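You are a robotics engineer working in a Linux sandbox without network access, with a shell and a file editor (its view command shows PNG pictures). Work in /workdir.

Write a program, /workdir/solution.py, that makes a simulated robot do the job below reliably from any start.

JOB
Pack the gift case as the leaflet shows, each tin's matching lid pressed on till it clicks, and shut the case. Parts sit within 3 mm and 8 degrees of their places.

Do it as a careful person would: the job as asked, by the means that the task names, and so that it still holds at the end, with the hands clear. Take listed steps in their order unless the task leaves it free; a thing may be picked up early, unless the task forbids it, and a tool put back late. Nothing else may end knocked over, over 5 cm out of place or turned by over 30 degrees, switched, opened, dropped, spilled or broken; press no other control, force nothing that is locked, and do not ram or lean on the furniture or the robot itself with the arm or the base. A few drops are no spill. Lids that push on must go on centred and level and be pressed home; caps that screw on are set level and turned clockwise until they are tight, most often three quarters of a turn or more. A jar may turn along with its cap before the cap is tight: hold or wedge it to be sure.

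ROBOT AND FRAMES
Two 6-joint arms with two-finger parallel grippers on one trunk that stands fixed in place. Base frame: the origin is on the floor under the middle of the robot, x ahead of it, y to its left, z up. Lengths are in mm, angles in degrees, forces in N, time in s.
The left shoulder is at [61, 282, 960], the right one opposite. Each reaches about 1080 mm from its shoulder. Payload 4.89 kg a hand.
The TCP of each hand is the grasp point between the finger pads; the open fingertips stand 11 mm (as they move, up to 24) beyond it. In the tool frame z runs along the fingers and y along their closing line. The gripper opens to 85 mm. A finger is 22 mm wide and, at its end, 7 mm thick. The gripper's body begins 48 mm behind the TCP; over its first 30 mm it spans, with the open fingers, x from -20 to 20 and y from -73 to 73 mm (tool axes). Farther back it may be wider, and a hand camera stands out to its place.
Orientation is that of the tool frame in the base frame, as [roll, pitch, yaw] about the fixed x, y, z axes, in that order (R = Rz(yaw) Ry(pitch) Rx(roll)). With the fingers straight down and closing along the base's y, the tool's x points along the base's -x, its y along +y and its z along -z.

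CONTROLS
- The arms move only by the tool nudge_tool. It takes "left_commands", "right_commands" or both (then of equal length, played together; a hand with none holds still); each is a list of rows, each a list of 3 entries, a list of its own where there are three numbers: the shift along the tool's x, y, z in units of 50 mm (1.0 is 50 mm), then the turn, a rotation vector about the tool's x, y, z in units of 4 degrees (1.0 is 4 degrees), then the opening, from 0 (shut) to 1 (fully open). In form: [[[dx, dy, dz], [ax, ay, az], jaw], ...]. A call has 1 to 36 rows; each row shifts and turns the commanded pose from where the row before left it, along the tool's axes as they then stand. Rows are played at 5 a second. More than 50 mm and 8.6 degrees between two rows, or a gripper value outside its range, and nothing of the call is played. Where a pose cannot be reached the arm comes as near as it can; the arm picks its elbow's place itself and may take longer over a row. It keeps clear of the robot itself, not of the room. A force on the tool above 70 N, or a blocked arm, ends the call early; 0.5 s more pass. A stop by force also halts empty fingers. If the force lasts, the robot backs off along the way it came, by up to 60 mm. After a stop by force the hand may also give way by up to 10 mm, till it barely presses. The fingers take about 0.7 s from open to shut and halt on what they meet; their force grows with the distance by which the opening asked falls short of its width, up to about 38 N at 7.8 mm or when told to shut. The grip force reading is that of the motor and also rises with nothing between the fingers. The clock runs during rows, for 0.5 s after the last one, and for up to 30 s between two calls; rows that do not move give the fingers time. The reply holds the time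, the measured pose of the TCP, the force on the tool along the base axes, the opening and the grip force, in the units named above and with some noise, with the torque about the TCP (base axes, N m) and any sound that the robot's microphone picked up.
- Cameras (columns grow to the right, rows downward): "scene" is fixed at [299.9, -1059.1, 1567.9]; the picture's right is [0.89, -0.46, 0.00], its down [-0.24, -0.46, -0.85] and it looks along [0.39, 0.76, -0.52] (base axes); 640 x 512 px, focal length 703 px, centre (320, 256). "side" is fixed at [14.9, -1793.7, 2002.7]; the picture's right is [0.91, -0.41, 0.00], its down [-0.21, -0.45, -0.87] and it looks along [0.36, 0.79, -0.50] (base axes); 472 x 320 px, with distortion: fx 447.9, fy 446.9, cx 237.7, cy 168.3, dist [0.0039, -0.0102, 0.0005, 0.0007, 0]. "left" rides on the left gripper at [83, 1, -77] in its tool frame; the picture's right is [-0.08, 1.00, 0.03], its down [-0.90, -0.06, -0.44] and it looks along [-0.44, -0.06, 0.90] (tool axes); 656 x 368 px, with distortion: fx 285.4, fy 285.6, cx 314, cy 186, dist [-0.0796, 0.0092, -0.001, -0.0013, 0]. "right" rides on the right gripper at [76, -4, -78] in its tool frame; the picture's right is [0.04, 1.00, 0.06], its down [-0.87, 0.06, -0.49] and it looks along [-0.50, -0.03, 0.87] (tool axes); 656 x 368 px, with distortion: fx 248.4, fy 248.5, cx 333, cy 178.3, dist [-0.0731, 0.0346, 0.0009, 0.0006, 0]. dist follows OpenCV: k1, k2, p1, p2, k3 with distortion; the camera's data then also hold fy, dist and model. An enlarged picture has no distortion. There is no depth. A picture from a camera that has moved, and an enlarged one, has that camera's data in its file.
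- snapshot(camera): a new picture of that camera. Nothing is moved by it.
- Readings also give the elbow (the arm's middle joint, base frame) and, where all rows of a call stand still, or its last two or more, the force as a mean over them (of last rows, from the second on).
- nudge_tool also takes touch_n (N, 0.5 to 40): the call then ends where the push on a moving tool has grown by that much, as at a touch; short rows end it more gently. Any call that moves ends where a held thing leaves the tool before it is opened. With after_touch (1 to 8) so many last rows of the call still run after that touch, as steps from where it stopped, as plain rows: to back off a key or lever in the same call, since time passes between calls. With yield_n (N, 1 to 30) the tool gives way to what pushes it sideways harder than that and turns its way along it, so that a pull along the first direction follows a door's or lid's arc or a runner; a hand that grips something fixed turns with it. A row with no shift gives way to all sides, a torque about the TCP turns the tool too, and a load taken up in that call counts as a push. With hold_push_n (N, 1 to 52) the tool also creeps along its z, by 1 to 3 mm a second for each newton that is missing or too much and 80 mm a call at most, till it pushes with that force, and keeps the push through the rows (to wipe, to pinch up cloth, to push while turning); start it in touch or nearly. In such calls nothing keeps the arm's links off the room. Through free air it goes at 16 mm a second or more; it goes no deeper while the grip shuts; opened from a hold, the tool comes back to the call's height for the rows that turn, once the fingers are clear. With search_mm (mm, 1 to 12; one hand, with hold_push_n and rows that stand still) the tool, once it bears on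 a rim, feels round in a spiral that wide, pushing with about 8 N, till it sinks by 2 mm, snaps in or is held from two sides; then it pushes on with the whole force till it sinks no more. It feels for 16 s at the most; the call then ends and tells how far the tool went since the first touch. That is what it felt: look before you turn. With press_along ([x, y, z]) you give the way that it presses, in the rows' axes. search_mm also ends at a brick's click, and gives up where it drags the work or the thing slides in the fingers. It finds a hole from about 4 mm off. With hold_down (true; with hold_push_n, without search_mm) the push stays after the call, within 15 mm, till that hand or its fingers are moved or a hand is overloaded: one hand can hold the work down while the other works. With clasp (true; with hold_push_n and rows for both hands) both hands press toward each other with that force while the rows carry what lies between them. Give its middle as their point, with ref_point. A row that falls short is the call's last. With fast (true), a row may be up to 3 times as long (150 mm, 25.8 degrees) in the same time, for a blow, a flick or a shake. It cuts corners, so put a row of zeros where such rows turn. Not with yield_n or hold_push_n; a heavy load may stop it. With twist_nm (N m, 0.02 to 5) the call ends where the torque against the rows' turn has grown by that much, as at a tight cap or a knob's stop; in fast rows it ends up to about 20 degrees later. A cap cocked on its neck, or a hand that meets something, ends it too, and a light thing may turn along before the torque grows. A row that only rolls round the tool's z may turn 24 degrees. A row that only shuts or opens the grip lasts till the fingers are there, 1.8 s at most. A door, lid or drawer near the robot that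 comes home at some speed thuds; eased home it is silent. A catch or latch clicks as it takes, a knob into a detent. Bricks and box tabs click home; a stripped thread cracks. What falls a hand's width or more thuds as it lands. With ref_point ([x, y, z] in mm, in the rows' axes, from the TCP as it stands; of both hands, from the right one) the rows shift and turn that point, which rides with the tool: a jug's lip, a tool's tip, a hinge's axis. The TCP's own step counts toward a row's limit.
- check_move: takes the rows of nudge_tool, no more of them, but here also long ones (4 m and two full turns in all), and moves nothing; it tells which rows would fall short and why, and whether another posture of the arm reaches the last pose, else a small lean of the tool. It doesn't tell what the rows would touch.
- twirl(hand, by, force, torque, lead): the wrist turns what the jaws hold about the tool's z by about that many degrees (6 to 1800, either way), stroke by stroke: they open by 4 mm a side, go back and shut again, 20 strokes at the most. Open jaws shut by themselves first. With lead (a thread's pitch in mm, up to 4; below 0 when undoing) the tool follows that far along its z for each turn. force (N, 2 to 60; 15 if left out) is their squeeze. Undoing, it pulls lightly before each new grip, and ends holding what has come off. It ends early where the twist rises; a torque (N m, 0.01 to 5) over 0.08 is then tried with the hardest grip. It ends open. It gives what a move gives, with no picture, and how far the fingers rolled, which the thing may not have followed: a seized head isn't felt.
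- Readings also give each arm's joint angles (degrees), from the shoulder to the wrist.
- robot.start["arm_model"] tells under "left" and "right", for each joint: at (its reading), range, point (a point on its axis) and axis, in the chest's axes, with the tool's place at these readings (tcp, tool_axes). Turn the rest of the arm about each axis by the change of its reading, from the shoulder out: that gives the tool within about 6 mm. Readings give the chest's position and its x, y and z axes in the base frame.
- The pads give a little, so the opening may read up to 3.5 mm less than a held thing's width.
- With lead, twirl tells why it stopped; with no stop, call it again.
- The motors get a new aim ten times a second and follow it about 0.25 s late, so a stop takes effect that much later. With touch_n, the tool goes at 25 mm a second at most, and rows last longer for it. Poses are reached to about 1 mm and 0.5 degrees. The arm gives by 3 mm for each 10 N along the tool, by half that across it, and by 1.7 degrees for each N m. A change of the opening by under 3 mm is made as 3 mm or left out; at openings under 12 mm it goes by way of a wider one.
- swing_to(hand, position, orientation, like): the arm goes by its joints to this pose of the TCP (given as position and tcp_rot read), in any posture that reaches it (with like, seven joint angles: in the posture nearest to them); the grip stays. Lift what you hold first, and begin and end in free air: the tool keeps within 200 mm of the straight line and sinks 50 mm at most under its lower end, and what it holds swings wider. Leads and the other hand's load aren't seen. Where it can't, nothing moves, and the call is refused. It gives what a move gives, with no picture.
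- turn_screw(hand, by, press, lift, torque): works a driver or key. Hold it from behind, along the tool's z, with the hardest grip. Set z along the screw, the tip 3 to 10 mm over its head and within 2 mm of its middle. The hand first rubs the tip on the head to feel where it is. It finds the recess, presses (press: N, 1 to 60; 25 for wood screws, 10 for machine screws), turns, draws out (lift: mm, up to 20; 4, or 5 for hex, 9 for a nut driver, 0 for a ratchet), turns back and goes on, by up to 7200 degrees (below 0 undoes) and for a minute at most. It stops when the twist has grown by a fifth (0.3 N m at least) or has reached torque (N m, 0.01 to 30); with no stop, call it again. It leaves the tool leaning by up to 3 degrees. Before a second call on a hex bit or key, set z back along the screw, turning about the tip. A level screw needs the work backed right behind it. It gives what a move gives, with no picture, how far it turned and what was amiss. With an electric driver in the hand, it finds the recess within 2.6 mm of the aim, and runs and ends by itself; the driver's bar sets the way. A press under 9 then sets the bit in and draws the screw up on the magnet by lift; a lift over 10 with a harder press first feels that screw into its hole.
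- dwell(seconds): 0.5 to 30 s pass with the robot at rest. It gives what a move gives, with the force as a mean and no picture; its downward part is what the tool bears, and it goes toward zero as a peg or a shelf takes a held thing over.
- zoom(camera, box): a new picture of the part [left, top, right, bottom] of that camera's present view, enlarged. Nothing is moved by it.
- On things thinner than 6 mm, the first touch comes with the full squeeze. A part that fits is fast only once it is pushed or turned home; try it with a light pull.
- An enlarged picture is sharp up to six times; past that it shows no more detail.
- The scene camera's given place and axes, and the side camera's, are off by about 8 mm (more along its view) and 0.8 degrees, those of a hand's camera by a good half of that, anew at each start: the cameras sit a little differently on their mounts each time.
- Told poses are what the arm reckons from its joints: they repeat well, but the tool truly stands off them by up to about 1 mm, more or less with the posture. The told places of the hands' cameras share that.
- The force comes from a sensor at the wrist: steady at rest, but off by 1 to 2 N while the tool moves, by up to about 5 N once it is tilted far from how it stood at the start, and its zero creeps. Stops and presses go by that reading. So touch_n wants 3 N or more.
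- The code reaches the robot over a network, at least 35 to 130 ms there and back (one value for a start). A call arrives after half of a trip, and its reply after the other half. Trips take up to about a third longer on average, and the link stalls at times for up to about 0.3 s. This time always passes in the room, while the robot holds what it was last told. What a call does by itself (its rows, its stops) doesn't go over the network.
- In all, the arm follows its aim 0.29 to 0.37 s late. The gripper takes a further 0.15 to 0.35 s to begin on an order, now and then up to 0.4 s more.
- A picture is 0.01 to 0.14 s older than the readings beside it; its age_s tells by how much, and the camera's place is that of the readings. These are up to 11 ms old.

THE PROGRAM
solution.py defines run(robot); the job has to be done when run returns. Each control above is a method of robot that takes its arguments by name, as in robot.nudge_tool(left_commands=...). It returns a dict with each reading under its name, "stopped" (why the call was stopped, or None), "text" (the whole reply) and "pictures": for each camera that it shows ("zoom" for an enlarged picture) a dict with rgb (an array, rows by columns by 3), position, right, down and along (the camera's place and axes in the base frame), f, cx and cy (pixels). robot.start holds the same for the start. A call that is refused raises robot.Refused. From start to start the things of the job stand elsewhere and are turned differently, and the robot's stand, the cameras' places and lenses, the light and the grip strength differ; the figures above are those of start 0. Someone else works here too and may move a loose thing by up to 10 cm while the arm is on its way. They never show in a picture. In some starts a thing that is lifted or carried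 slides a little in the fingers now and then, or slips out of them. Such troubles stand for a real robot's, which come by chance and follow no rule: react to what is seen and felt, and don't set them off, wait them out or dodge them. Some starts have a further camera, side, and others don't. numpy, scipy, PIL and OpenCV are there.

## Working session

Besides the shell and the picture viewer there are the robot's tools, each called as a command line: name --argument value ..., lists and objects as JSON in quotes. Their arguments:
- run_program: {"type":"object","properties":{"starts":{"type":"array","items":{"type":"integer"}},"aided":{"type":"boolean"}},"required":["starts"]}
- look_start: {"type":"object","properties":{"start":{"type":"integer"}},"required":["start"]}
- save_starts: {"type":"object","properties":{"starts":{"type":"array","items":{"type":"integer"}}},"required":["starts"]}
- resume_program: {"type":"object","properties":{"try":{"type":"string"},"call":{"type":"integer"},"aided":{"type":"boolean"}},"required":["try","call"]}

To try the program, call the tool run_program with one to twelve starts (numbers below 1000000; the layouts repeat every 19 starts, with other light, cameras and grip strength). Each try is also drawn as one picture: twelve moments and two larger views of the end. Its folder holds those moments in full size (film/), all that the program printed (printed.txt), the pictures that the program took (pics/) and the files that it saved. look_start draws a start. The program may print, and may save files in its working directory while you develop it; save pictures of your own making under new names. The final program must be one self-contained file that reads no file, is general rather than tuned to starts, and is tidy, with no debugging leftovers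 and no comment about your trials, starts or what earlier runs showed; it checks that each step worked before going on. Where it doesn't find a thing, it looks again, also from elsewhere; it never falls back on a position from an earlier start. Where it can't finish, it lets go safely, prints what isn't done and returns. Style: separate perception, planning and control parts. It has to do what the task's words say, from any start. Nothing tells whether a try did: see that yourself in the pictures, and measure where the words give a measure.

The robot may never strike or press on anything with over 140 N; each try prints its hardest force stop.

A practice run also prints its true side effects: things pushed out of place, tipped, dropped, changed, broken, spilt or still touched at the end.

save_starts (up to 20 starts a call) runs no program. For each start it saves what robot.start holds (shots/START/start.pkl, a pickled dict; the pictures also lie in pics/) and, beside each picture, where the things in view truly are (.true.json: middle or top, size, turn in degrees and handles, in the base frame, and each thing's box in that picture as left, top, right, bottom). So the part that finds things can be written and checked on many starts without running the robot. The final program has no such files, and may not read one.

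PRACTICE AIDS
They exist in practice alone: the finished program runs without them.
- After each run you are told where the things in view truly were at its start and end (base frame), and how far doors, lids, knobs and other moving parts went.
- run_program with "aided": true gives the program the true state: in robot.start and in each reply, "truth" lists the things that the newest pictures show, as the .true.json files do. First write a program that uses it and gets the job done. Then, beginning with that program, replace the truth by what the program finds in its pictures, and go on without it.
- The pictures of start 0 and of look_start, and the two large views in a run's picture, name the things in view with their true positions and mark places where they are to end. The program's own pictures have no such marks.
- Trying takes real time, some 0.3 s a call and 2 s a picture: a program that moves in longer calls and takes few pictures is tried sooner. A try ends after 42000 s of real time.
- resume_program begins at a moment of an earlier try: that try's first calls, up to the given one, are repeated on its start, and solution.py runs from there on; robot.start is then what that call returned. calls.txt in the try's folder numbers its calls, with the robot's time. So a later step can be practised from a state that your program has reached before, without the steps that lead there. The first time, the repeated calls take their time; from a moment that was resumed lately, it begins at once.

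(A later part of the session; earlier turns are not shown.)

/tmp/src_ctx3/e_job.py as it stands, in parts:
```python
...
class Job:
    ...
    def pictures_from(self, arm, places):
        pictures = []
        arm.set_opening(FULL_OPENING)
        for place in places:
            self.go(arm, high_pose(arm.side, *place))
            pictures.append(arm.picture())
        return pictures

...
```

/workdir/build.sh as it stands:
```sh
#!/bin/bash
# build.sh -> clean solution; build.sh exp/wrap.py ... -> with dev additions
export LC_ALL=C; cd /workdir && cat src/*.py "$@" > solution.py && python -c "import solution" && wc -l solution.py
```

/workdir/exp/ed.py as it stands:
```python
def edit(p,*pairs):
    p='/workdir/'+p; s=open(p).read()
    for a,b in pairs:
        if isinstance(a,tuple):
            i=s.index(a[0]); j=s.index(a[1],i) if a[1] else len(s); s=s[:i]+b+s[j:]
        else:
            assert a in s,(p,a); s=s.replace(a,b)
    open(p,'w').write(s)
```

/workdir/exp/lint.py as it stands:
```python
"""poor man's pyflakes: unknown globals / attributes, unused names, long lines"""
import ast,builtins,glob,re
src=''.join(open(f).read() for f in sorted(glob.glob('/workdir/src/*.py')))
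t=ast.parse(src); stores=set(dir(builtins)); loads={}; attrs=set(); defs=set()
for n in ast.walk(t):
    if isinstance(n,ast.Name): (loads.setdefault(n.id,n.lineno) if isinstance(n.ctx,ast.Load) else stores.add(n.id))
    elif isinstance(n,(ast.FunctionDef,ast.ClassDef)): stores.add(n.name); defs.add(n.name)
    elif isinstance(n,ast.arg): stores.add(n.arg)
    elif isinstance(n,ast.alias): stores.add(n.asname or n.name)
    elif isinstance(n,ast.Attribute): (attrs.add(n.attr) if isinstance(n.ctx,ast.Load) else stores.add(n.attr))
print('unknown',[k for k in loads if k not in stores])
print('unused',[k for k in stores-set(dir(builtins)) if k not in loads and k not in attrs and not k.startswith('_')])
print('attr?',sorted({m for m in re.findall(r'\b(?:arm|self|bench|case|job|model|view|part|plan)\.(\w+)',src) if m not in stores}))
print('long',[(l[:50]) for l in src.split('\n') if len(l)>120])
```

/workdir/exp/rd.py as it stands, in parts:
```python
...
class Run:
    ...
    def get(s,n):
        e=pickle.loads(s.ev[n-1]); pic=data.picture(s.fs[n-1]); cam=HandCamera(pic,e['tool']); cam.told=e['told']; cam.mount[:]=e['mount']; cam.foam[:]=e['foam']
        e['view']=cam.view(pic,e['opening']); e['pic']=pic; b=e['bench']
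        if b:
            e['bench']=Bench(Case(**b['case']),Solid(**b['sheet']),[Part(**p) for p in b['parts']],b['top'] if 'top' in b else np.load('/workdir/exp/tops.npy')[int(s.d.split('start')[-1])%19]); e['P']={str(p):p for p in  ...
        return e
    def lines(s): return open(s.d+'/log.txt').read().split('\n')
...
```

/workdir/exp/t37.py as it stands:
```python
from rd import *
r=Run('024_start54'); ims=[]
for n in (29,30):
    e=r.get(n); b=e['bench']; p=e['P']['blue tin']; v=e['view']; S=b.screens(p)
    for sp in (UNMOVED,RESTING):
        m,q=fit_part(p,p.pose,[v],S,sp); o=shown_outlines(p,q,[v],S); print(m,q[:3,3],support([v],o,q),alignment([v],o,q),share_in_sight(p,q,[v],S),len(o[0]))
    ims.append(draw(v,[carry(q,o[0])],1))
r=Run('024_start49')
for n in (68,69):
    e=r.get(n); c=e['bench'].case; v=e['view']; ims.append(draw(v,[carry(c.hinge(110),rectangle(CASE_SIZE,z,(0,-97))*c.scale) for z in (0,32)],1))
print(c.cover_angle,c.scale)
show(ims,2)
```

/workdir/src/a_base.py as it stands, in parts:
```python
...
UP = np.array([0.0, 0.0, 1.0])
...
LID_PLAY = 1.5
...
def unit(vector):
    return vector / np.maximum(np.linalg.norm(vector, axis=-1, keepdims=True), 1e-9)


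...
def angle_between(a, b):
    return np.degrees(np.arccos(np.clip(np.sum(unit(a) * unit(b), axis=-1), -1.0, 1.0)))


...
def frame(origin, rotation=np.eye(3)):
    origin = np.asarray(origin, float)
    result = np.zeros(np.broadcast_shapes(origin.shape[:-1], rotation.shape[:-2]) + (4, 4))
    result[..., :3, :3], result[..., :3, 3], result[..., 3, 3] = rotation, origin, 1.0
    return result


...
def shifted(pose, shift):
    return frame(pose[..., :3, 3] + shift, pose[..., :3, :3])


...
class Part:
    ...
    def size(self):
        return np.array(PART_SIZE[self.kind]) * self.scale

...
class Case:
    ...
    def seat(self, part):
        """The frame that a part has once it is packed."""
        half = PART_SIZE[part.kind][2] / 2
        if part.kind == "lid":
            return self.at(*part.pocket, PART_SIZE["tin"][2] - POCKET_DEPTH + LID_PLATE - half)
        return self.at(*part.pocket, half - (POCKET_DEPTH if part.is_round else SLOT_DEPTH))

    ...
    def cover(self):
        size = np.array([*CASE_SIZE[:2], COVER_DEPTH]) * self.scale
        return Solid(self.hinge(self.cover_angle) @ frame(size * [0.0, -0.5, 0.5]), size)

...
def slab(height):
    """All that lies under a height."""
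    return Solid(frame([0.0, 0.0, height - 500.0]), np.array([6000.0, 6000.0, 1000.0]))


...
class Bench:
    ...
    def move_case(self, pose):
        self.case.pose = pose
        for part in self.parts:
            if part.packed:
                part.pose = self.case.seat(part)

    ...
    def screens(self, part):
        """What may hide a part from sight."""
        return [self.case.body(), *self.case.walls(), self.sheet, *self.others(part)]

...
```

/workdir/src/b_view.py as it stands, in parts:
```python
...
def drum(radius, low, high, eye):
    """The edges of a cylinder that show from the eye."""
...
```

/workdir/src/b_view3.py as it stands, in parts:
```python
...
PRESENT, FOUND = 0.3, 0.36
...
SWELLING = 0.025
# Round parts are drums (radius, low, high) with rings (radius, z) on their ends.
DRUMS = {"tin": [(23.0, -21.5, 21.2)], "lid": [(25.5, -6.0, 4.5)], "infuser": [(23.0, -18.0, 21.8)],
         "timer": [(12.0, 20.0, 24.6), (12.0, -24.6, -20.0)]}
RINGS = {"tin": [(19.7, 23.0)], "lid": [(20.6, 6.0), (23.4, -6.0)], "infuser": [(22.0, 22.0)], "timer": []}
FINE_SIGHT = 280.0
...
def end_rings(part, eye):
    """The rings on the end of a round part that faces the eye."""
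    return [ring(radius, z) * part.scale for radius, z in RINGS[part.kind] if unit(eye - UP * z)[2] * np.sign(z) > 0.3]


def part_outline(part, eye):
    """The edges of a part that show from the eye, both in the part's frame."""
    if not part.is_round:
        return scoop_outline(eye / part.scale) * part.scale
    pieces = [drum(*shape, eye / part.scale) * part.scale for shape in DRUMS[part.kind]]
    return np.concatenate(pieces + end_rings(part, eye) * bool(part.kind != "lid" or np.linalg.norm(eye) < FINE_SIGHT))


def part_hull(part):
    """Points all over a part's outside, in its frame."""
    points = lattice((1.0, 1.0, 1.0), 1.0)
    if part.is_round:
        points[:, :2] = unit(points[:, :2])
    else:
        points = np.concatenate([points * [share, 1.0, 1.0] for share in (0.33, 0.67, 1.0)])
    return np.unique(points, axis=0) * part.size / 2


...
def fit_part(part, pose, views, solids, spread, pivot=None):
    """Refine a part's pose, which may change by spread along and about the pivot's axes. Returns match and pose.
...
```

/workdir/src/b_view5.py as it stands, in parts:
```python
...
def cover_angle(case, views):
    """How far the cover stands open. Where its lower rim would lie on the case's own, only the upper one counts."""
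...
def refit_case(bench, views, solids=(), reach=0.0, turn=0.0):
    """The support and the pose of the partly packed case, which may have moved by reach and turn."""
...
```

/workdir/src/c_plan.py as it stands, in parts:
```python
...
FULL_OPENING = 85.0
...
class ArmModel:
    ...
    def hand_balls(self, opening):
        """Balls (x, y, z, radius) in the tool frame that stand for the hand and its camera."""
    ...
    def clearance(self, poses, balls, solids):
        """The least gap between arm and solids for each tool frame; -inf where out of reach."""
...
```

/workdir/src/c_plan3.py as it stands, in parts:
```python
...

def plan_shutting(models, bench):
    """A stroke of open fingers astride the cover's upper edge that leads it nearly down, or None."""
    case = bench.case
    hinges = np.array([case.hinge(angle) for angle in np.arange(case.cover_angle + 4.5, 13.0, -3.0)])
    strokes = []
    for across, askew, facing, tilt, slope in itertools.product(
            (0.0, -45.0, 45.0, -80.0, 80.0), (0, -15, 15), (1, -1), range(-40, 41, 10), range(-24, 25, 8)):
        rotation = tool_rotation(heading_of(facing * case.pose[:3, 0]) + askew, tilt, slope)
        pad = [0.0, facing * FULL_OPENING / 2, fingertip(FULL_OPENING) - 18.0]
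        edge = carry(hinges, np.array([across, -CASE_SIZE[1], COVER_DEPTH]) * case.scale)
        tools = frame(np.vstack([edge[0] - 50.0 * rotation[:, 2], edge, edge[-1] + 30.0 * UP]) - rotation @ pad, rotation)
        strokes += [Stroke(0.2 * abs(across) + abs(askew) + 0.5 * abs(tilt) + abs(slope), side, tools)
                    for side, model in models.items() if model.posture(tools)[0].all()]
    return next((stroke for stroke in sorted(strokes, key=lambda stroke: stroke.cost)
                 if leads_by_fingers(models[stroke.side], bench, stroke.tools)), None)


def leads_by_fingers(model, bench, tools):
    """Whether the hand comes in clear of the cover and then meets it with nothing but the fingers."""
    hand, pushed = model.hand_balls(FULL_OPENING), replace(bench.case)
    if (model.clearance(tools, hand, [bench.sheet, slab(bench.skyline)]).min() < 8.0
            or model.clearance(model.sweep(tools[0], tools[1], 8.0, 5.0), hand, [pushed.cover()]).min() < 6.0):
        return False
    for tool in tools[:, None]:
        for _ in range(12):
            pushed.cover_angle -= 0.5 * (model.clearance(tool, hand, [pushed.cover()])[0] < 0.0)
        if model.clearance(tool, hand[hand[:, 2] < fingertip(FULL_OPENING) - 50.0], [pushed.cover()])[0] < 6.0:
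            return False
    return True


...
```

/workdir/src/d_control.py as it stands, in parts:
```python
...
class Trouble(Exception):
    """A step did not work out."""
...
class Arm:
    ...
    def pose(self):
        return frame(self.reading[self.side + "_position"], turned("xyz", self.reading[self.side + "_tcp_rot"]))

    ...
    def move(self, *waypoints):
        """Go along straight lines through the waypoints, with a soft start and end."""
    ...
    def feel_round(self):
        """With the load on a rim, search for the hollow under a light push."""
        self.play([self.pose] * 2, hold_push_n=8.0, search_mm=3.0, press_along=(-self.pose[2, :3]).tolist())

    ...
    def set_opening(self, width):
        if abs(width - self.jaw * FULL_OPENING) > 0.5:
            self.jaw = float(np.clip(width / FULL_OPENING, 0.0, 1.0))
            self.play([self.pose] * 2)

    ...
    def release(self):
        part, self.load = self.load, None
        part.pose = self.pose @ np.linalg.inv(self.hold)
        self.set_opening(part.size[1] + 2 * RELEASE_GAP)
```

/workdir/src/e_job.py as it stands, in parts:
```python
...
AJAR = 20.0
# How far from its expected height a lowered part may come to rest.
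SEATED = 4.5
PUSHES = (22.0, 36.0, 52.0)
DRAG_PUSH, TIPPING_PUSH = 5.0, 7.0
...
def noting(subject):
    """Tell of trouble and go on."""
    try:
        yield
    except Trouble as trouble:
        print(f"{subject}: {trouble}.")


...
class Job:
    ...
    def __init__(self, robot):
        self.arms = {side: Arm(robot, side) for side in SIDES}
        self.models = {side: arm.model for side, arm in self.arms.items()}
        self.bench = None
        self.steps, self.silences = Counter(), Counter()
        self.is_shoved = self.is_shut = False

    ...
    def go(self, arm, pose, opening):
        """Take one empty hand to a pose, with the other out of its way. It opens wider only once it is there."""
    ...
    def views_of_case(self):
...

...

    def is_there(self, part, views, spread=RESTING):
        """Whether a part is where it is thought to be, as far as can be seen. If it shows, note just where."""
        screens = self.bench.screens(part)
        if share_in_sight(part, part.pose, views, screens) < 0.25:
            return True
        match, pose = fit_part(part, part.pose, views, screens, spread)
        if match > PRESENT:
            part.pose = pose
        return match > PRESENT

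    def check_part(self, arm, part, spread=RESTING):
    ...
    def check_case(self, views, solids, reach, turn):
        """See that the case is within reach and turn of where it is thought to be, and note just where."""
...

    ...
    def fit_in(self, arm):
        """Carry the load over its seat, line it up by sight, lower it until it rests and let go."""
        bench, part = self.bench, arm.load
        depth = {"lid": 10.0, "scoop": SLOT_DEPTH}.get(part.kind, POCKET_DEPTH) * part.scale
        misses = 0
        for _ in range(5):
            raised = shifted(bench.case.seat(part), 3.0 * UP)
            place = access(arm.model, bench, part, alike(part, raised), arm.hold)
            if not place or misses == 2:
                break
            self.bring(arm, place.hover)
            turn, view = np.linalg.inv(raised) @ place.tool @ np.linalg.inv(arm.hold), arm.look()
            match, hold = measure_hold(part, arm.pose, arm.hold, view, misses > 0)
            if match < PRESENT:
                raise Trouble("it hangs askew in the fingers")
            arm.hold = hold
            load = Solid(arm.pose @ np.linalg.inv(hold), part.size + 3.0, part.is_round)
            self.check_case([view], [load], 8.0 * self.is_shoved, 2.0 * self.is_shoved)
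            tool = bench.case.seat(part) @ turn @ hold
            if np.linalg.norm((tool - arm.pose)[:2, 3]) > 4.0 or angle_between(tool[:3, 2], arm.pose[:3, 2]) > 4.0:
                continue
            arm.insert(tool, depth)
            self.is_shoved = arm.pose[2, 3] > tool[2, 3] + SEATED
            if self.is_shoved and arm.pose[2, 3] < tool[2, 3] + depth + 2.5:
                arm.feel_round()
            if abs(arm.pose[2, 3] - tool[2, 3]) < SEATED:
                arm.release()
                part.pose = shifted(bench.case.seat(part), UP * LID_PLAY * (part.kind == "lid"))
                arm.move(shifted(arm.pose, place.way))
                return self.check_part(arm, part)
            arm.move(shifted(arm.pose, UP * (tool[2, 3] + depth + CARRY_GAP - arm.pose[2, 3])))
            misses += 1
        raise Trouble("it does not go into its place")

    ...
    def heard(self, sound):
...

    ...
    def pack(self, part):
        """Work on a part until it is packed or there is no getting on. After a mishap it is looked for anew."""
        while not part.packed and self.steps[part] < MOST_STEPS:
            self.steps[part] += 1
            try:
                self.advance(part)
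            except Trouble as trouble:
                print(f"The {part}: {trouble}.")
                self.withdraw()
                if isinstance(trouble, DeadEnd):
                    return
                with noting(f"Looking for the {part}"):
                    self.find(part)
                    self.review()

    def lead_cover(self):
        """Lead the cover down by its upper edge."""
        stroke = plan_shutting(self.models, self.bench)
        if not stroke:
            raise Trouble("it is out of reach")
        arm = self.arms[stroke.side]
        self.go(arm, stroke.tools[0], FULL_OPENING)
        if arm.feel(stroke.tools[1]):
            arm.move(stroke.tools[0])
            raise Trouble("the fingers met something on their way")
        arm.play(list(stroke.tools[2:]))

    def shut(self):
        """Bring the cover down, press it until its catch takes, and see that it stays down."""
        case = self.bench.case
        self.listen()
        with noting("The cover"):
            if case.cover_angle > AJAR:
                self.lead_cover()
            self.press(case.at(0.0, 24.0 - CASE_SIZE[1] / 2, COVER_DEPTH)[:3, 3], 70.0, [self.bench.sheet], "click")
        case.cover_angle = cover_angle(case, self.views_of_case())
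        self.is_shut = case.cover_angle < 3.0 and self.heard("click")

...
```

```bash
cd /workdir/exp; export OMP_NUM_THREADS=1 OPENBLAS_NUM_THREADS=1; python - <<'E'
from ed import edit
edit('src/e_job.py',
('''# How far from its expected height a lowered part may come to rest.
SEATED = 4.5
''',''),
(('            self.is_shoved = arm.pose','                arm.move(shifted(arm.pose, place.way))'),'''            highest = tool[2, 3] + play + depth / 4
            self.is_shoved = arm.pose[2, 3] > highest
            if highest < arm.pose[2, 3] < tool[2, 3] + depth + 2.5:
                arm.feel_round()
            if tool[2, 3] - 4.5 < arm.pose[2, 3] < highest:
                arm.release()
                part.pose = shifted(bench.case.seat(part), UP * play)
'''),
('''        misses = 0
''','''        play, misses = LID_PLAY * (part.kind == "lid"), 0
'''),
('''        match, pose = fit_part(part, part.pose, views, screens, spread)
        if match > PRESENT:
            part.pose = pose
        return match > PRESENT
''','''        match, pose = fit_part(part, part.pose, views, screens, spread)
        if self.shows(part, match):
            part.pose = pose
        return self.shows(part, match)
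'''),
('''    def is_there(self''','''    def shows(self, part, match):
        """Whether a match speaks for a part. One that is missed and then found time and again is just hard to see."""
        return match > PRESENT * 0.75 ** np.clip(self.mishaps[part] - 1, 0, 3)

    def is_there(self'''),
('''            if match < PRESENT:
                raise Trouble("it hangs''','''            if not self.shows(part, match):
                raise Trouble("it hangs'''),
('self.steps, self.silences = Counter(), Counter()','self.steps, self.mishaps, self.silences = Counter(), Counter(), Counter()'),
('''                print(f"The {part}: {trouble}.")
''','''                print(f"The {part}: {trouble}.")
                self.mishaps[part] += 1
'''),
('''        case.cover_angle = cover_angle(case, self.views_of_case())
''','''        views = self.views_of_case()
        with noting("The case"):
            if not self.heard("click"):
                self.check_case(views, [], 130.0, 40.0)
        case.cover_angle = cover_angle(case, views)
'''))
edit('src/b_view3.py',
(('    pieces = [drum(*shape, eye / part.scale)','def part_hull'),'''    rings = end_rings(part, eye)
    drums = SIDE_ON[part.kind] if abs(unit(eye - UP * part.size[2] / 2)[2]) < 0.25 else DRUMS[part.kind]
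    pieces = [drum(*shape, eye / part.scale) * part.scale for shape in drums]
    return np.concatenate(pieces + rings * bool(part.kind != "lid" or np.linalg.norm(eye) < FINE_SIGHT))


'''),
('RINGS = {','''SIDE_ON = DRUMS | {"tin": [(23.0, -21.5, 22.7)], "lid": [(25.5, -6.0, 5.6)]}
RINGS = {'''),
('with rings (radius, z) on their ends.','with rings (radius, z) on their ends. Side on, a chamfer adds to them.'))
edit('src/c_plan3.py',
('''        tools = frame(np.vstack([edge[0] - 50.0 * rotation[:, 2], edge, edge[-1] + 30.0 * UP]) - rotation @ pad, rotation)
''','''        way = np.vstack([edge[0] - 72.0 * rotation[:, 2], edge, edge[-1] + 30.0 * UP])
        tools = frame(way - rotation @ pad, rotation)
'''),
('''    if (model.clearance(tools, hand, [bench.sheet, slab(bench.skyline)]).min() < 8.0
''','''    arriving = np.vstack([model.hand_balls(opening) for opening in np.linspace(0.0, FULL_OPENING, 5)])
    if (model.clearance(tools, hand, [bench.sheet, slab(bench.skyline)]).min() < 8.0
            or model.clearance(tools[:1], arriving, [pushed.cover()])[0] < 12.0
'''))
E
python t37.py; cat > t38.py <<'E'
"""review: free fits of packed parts"""
from rd import *
import os
for d in sorted(glob.glob('/workdir/runs/0[12][490]_*/ev.pkl')):
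    r=Run(d.split('/')[-2]); L=r.lines(); s=[l for l in L if 'SHUT' in l]
    if not s or '/014' in d or '/010' in d: continue
    n=int(s[0].split()[0].split('/')[1]); e=r.get(n); V=[r.get(n-1)['view'],e['view']]; b=e['bench']; b.move_case(refit_case(b,V)[1]); out=[]
    for p in b.parts[5:]:
        m,q=fit_part(p,p.pose,V,b.screens(p),(2,2,2,3,3,3)); out.append('%4.1f/%.0f'%(q[2,3]-p.pose[2,3],angle_between(q[:3,2],UP)))
    print(d[-9:-7],*out)
E
python t38.py
```

```text
0.6556717346056263 [682.82 124.83 759.45] 0.5940260601336169 0.655466121916133 1.0 96
0.6568405736792747 [682.92 124.79 759.42] 0.5833115126598876 0.6533432615863917 1.0 96
0.44515615947413956 [681.23 125.2  759.52] 0.4651589495681582 0.3968989458169649 1.0 50
0.4859281329322131 [680.08 125.33 759.62] 0.4636805934975792 0.37868805761761 1.0 50
110.0 1.0128748332091209
26  0.4/0  1.0/1  0.9/1  0.6/1  0.6/1  1.0/2 -0.4/1 -0.9/0
27  1.6/1  1.5/3  1.1/1  1.8/2  1.0/0  0.5/0 -0.4/1  0.1/1
28  1.1/2  1.3/3  0.8/1  0.9/1  0.9/2 -0.2/1 -2.0/1 -2.7/3
29  1.7/1  2.2/1  2.3/1  2.4/2  2.1/2  1.1/1  0.8/2  0.5/2
30  2.4/2  2.5/2  3.4/0  2.5/2  2.2/2  0.4/3  1.3/1  0.8/1
31  3.1/1  3.4/2  2.7/1  3.0/1  2.6/1  2.1/3  1.1/2  0.3/2
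32  0.9/0  1.8/1  1.7/1  1.9/2  2.0/1 -0.3/0 -0.8/1  1.5/1
34  1.5/2  0.6/2  0.6/1  1.0/3  1.0/1 -0.5/1 -1.0/1 -0.6/0
38 -0.5/1 -0.0/1 -0.3/1 -0.0/2 -0.6/2 -2.5/0 -2.6/1 -1.3/2
39  2.9/1  2.5/1  2.0/1  2.0/2  2.2/2  0.9/1  1.0/1  2.1/2
40  1.7/2  1.3/2  0.7/0  0.8/1  1.1/2  2.8/1 -0.1/1 -0.7/1
42  0.5/0  1.4/2  0.3/1  0.7/2  0.9/1 -0.9/1 -1.4/2  0.7/2
44  1.9/2  1.8/0  1.4/1  1.0/3  1.2/1  0.8/0  0.1/1  0.8/1
45  0.9/2  1.1/2  0.9/1  0.4/1  0.5/0 -0.6/1 -1.3/1 -0.9/1
46  1.7/2  1.1/3  1.2/2  1.3/2  0.7/1  4.8/4 -0.2/2  1.0/0
47  0.9/2  0.7/2  0.9/1  0.8/1  0.9/1  0.5/1 -1.2/2 -0.7/3
48  1.6/2  1.1/1  1.0/1  0.6/2  0.4/1 -0.3/0 -0.8/1 -1.2/1
49  3.3/2  3.1/1  3.1/1  2.9/2  2.3/2  1.1/3  1.5/1  3.4/1
50  2.5/1  2.6/2  2.2/1  2.6/1  2.0/1  0.8/1 -0.1/2  2.2/2
51  1.8/0  2.5/1  2.3/1  2.7/1  2.2/0  0.4/0 -0.1/1  1.3/2
```

```bash
cd /workdir; ls runs/024_start46; head -c 600 runs/024_start46/printed.txt; export OMP_NUM_THREADS=1 OPENBLAS_NUM_THREADS=1; ./build.sh && python exp/lint.py | head -3; timeout 560 exp/mk 0 $(seq 0 18) | tr '\n' ';'; cd exp; ./lg 024_start46 'FIND wooden timer' 30;  ./lg 024_start45 'TROUBLE' 16
```

```text
calls.txt
ev.pkl
film
film.png
log.txt
pics
printed.txt
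solution.py
The wooden timer: it hangs askew in the fingers.
The case is packed and shut.
calls 318 pics 75 real 898 cpu 125 mem 350
2144 solution.py
unknown ['trouble']
unused ['run']
attr? []
0 ok 172 1486 29s;1 ok 174 1553 33s;2 ok 173 1565 33s;3 FAIL 174 1574 36s [The cover: it is out of reach.] [Not done: the case is not shut.];4 ok 176 1691 36s;5 ok 185 1742 38s;6 ok 174 1571 31s;7 ok 173 1509 27s;8 ok 173 1552 35s;9 ok 173 1553 28s;10 ok 180 1827 38s;11 ok 173 1486 26s;12 ok 188 1843 40s;13 ok 188 1854 36s;14 ok 170 1442 29s;15 ok 178 1762 33s;16 ok 190 2054 45s;17 ok 180 1834 32s;18 ok 176 1505 23s;250/55 FIND wooden timer
257/57 on_bench wooden timer 0.44 [686.8 0.6 764. ] [0. 0. 1.]
257/57 on_bench wooden timer 0.02 [687.6 -6.3 752. ] [0. 1. 0.]
257/57 on_things wooden timer 0.04 [798.7 80.5 809.6] [0. 0. 1.]
257/57 on_things wooden timer 0.39 [780.1 84.3 786.1] [0.8 0.3 0.5]
265/61 on_bench wooden timer 0.66 [686.1 0.8 763.5] [0. 0. 1.]
265/61 on_bench wooden timer 0.17 [687. -11.7 752. ] [ 0.1 -1. -0. ]
265/61 on_things wooden timer 0.00 False False
265/61 on_things wooden timer 0.00 False False
265/61 REVIEW
269/63 case 0.57 [-0.9 0.5 0. ] -0.20
269/63 case 0.57 [-1. 0.6 0. ] -0.41
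269/63 seen is_there white lid 0.76 [ 0.1 -0.1 0.1] [ 0. 0. -0.]
269/63 seen is_there blue lid 0.65 [-0.1 -0. 0. ] [ 0. 0. -0.]
269/63 seen is_there yellow lid 0.72 [0.3 0.1 0. ] [0. 0. 0.]
269/63 seen is_there red lid 0.65 [ 0.8 -0.6 0.1] [ 0. 0. -0.]
269/63 seen is_there green lid 0.64 [-0.5 0.2 0. ] [0. 0. 0.]
269/63 seen is_there wooden scoop 0.56 [-0.8 -1.1 0.1] [0. 0. 0.5]
269/63 TAKE wooden timer left [686.1 0.8 763.5] [-20. -0. 0.] way [ 0. 0. 59.7] to [769.8 200.1 797.4] cost 20
272/64 seen is_there wooden timer 0.59 [-0.2 -0.1 -0. ] [0. 0. 0.]
274/65 seen is_there wooden timer 0.58 [ 0.2 0.4 -0.1] [0. 0. 0.]
277/66 hold wooden timer 0.46 [-0. 0.1 -0.2] [-0. -0.1 0. ]
277/66 case 0.52 [-0.1 0.1 0. ] -0.03
285/67 seen is_there wooden timer 0.69 [-0.4 0.7 -0. ] [0. 0. 0.]
285/67 TAKE steel infuser left [716.8 505.7 760.6] [20.1 -0. 0. ] way [ 0. 0. 61.6] to [795.3 152.5 793.6] cost 34
288/68 seen is_there steel infuser 0.55 [-0.2 0.1 0. ] [0. 0. 0.]
290/69 seen is_there steel infuser 0.59 [-0. -0.2 -0. ] [ 0. 0. -0.]
293/70 hold steel infuser 0.68 [ 0. 0.4 -0. ] [-0.1 0.2 0. ]
293/70 case 0.60 [ 0.2 -0.2 0. ] 0.04
298/71 seen is_there steel infuser 0.58 [0.5 0.5 0. ] [ 0. 0. -0.]
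79/27 TROUBLE it is not where it should be
79/27 WITHDRAW
79/27 FIND red tin
86/29 on_bench red tin 0.62 [742.8 65.8 752.2] [0. 0. 1.]
86/29 on_bench red tin 0.15 [743.3 62.1 752.2] [ 0.9 -0.4 -0. ]
86/29 on_things red tin 0.03 [753.4 22.8 747.8] [0. 0. 1.]
86/29 on_things red tin 0.09 [760. 26.6 751.5] [-0.3 -0.1 1. ]
92/33 on_bench red tin 0.70 [742.7 65.7 752. ] [0. 0. 1.]
92/33 on_bench red tin 0.30 [742.6 67. 752.2] [1. 0.2 0. ]
92/33 on_things red tin 0.00 False False
92/33 on_things red tin 0.00 False False
92/33 REVIEW
99/35 case 0.65 [0.2 0.2 0. ] 0.03
99/35 case 0.65 [0.2 0.2 0. ] 0.03
99/35 seen is_there white tin 0.53 [ 0.1 0.2 -0. ] [0. 0. 0.]
99/35 seen is_there blue tin 0.70 [ 0.3 0. -0. ] [0. 0. 0.]
```

```bash
cd /workdir/exp; export OMP_NUM_THREADS=1 OPENBLAS_NUM_THREADS=1; python - <<'E'
from ed import edit
edit('src/c_plan3.py',
('''    arriving = np.vstack([model.hand_balls(opening) for opening in np.linspace(0.0, FULL_OPENING, 5)])
''',''),
('''            or model.clearance(tools[:1], arriving, [pushed.cover()])[0] < 12.0
''',''),
('def plan_shutting(models, bench):','def plan_shutting(models, bench, approach):'),
('edge[0] - 72.0 *','edge[0] - approach *'),
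('''"""A stroke of open fingers astride the cover's upper edge that leads it nearly down, or None."""''','''"""A stroke of open fingers that come in from so far, astride the cover's edge, and lead it down; or None."""'''))
edit('src/e_job.py',
('stroke = plan_shutting(self.models, self.bench)','stroke = plan_shutting(self.models, self.bench, 72.0) or plan_shutting(self.models, self.bench, 50.0)'),
('''        self.go(arm, stroke.tools[0], FULL_OPENING)
''','''        arm.set_opening(FULL_OPENING)
        self.go(arm, stroke.tools[0], FULL_OPENING)
'''))
E
cd ..; ./build.sh; exp/mk 0 3 11; cat exp/mock.py
```

```text
2143 solution.py
3 ok 180 1600 34s
11 ok 173 1487 28s
"""kinematic stand-in for the robot, with perception replaced by the truth: tests logic and planning. mock.py SLIPRATE layouts..."""
import dev,copy,t9
from dev import *
G=vars(dev)
class Mock:
    class Refused(Exception): pass
    def __init__(s,i,rate,seed):
        s.W,s.models=t9.world(i%19); s.start=copy.deepcopy(t9.D[i%19][1]); s.rng=np.random.default_rng(seed); s.rate=rate
        s.pose={h:frame(s.start[h+'_position'],turned('xyz',s.start[h+'_tcp_rot'])) for h in s.models}; s.w={h:85. for h in s.models}
        s.held=None; s.calls=0; s.rows=0; s.notes=[]; s.P={str(p):p for p in s.W.parts}; s.snapped=set(); s.drops=0
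    def height(s,pts,skip):
        c=s.W.case; l=carry(np.linalg.inv(c.pose),pts)/c.scale; h=np.where((abs(l[:,:2])<CASE_SIZE[:2]/2).all(1),c.top,c.table)
        for xy,r in [(p,POCKET_RADIUS+.7) for p in POCKETS]+[(TIMER_POCKET,TIMER_POCKET_RADIUS+.7)]: h[np.linalg.norm(l[:,:2]-xy,axis=1)<r]=c.top-POCKET_DEPTH*c.scale
        h[(abs(l[:,:2]-SLOT)<np.array(SLOT_SIZE)/2).all(1)]=c.top-SLOT_DEPTH*c.scale
        if c.cover_angle<5: h[h>c.table]=c.top+COVER_DEPTH*c.scale
        return h
    def touching(s,h):
        b=part_balls(s.held[0],s.held[1]) if s.held and s.held[2]==h else s.models[h].hand_balls(s.w[h])[:18]
        pts=carry(s.pose[h],b[:,:3]); p=s.held and s.held[0]
        if (pts[:,2]<s.height(pts,p)-0.01).any(): return True
        if p and p.kind=='lid': pts=carry(p.pose,[[0,0,p.size[2]/2-LID_PLATE-LID_PLAY]])
        return any(o.solid().distance(pts).min()<-.01 for o in s.W.parts if o is not p)
    def drop(s,p):
        c=s.W.case; s.drops+=1
        for k in range(999):
            lean=s.rng.choice([0,0,90,180] if p.kind in('tin','infuser','timer') else [0,0,180]); R=turned('yz',[lean,s.rng.uniform(0,360)])
            pose=frame([*(p.pose[:2,3]+s.rng.normal(0,20+k,2)),0],R); pts=carry(pose,np.vstack([part_balls(p,np.eye(4))[:,:3],[0,0,0]])); hs=s.height(pts,p)
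            pose[2,3]=hs.max()+p.half_height(R); pts[:,2]+=pose[2,3]
            if hs.max()>c.table and hs.min()==c.table: continue
            if min(o.distance(pts).min() for o in s.W.others(p,True)+s.W.uprights())>1: break
        p.pose=pose; s.notes.append('drop(%s %d%s)'%(p,lean,' on case'*int(hs.max()>c.table)))
    def snapshot(s,camera): return {'pictures':{camera:None}}
    def nudge_tool(s,touch_n=None,hold_push_n=None,press_along=None,search_mm=None,**k):
        (key,rows),=k.items(); h=key[:-9]; s.calls+=1; stopped=None; heard=''; m=s.models[h]
        assert 1<=len(rows)<=36
        for sh,tu,jaw in rows:
            st=np.r_[np.array(sh)*50,np.array(tu)*4]; assert np.linalg.norm(st[:3])<=50 and np.linalg.norm(st[3:])<=8.6,st; s.rows+=1
            a=s.pose[h]
            for f in np.linspace(0,1,9)[1:] if touch_n else [1]:
                s.pose[h]=stepped(a,st*f)
                if s.held and s.held[2]==h: s.held[0].pose=s.pose[h]@np.linalg.inv(s.held[1])
                if touch_n and s.touching(h): stopped='touch'; break
            if not m.posture(s.pose[h][None])[0][0]: s.note('reach')
            w=jaw*85; tcp=carry(s.pose[h],[[x,0,fingertip(w)-z] for x in(-10,0,10) for z in (2,8)])
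            if s.held and s.held[2]==h:
                if w>s.w[h]:
                    p=s.held[0]; s.held=None; s.w[h]=w
                    if p.kind=='lid' and abs(p.pose[2,2])<.5: p.pose=frame([*p.pose[:2,3],s.W.case.table+p.size[2]/2])
                elif s.rng.random()<s.rate*np.linalg.norm(st[:3])/400: p=s.held[0]; s.held=None; s.drop(p); s.w[h]=w; stopped='the held thing left the tool'
            else:
                for p in s.W.parts:
                    if w<p.size[1]<s.w[h] and p.solid().distance(tcp).min()<0: s.held=(p,np.linalg.inv(p.pose)@s.pose[h],h); w=p.size[1]
                s.w[h]=w
            b=m.hand_balls(s.w[h]); mine=s.held and s.held[2]==h and s.held[0]
            if mine: b=np.vstack([b,part_balls(mine,s.held[1])])
            for p in s.W.parts:
                if p is not mine and -1e9<m.clearance(s.pose[h][None],b,[p.solid()])[0]<-1.5 and not(mine and mine.kind=='lid' and mine.pocket==p.pocket) and not stopped: s.note('hit %s'%p)
            if -1e9<m.clearance(s.pose[h][None],b,[s.W.sheet])[0]<0: s.note('hit sheet')
            c=s.W.case
            while c.cover_angle>0 and -1e9<m.clearance(s.pose[h][None],b,[c.cover()])[0]<0:
                if len(s.snapped)<5: s.note('hit cover'); break
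                c.cover_angle=c.cover_angle-1 if c.cover_angle>60 else 0
            if hold_push_n:
                for p in s.W.parts:
                    if p.solid().distance(tcp).min()<5 and c.cover_angle and not s.held:
                        p.pose=shifted(p.pose,(s.pose[h]-a)[:3,3])
                        if hold_push_n>20 and p.kind=='lid': heard='snap'; s.snapped.add(p)
                if not c.cover_angle: heard='click'
            if stopped: break
        r={'stopped':stopped,'heard':heard}
        for h,p in s.pose.items(): r.update({h+'_position':p[:3,3],h+'_tcp_rot':Rotation.from_matrix(p[:3,:3]).as_euler('xyz',degrees=True),h+'_opening':s.w[h],h+'_wrist_force':[0,0,0]})
        return r
    def note(s,t):
        f=sys._getframe(); names=[]
        while f:
            if f.f_code.co_filename.endswith('e_job.py'): names.append(f.f_code.co_name); part=f.f_locals.get('part','')
            if names and names[-1] in('advance','do','pack'): break
            f=f.f_back
        t='%s@%s:%s;'%(t,'<'.join(names[:-1]),part)
        if t not in s.notes: s.notes.append(t)
def trial(i,rate):
    R=Mock(i,rate,i)
    def survey(job):
        for arm in job.arms.values(): arm.move(frame([*arm.pose[:2,3],HIGH],FINGERS_DOWN))
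        job.bench=copy.deepcopy(R.W)
    Job.survey=survey; Arm.look=Arm.look_closely=lambda a,*k:type('V',(),dict(sees=lambda *a:np.ones(1)))
    def true(p,like=None):
        t=R.P[str(p)].pose.copy()
        if like is None: return t
        a=alike(p,t,.5); return a[np.argmax(np.sum(a[:,:3,:3]*like[:3,:3],(1,2)))]
    G['fit_part']=lambda p,pose,*a,**k:(.7,true(p,pose)) if apart(pose,true(p))<8 else (.1,pose)
    Search.anywhere=lambda s,*a,**k:(.7,true(s.part)); G['right_way_up']=lambda p,pose,*a:pose
    G['measure_hold']=lambda p,tool,hold,*a:(.7,np.linalg.inv(true(p,tool@np.linalg.inv(hold)))@tool)
    G['refit_case']=lambda b,*a:(.8,R.W.case.pose)
    G['share_in_sight']=lambda *a:1.; G['cover_angle']=lambda *a:R.W.case.cover_angle
    G['print']=lambda t:R.notes.append('['+t+']') if 'slipped' not in t and '['+t+']' not in R.notes else 0
    for k,f in globals().get('EXTRA',{}).items(): G[k]=f
    t=time.time(); run(R)
    print(i,'ok' if all(R.W.case.seats(p) for p in R.W.parts) and len(R.snapped)==5 and not R.W.case.cover_angle else 'FAIL',R.calls,R.rows,'%.0fs'%(time.time()-t),*[n for n in R.notes if 'packed and shut' not in n][:30],flush=True)
    return R
if __name__=='__main__':
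    for i in map(int,sys.argv[2:]): trial(i,float(sys.argv[1]))
```

```bash
cd /workdir; ./build.sh exp/wrap.py
```

```text
2203 solution.py
```

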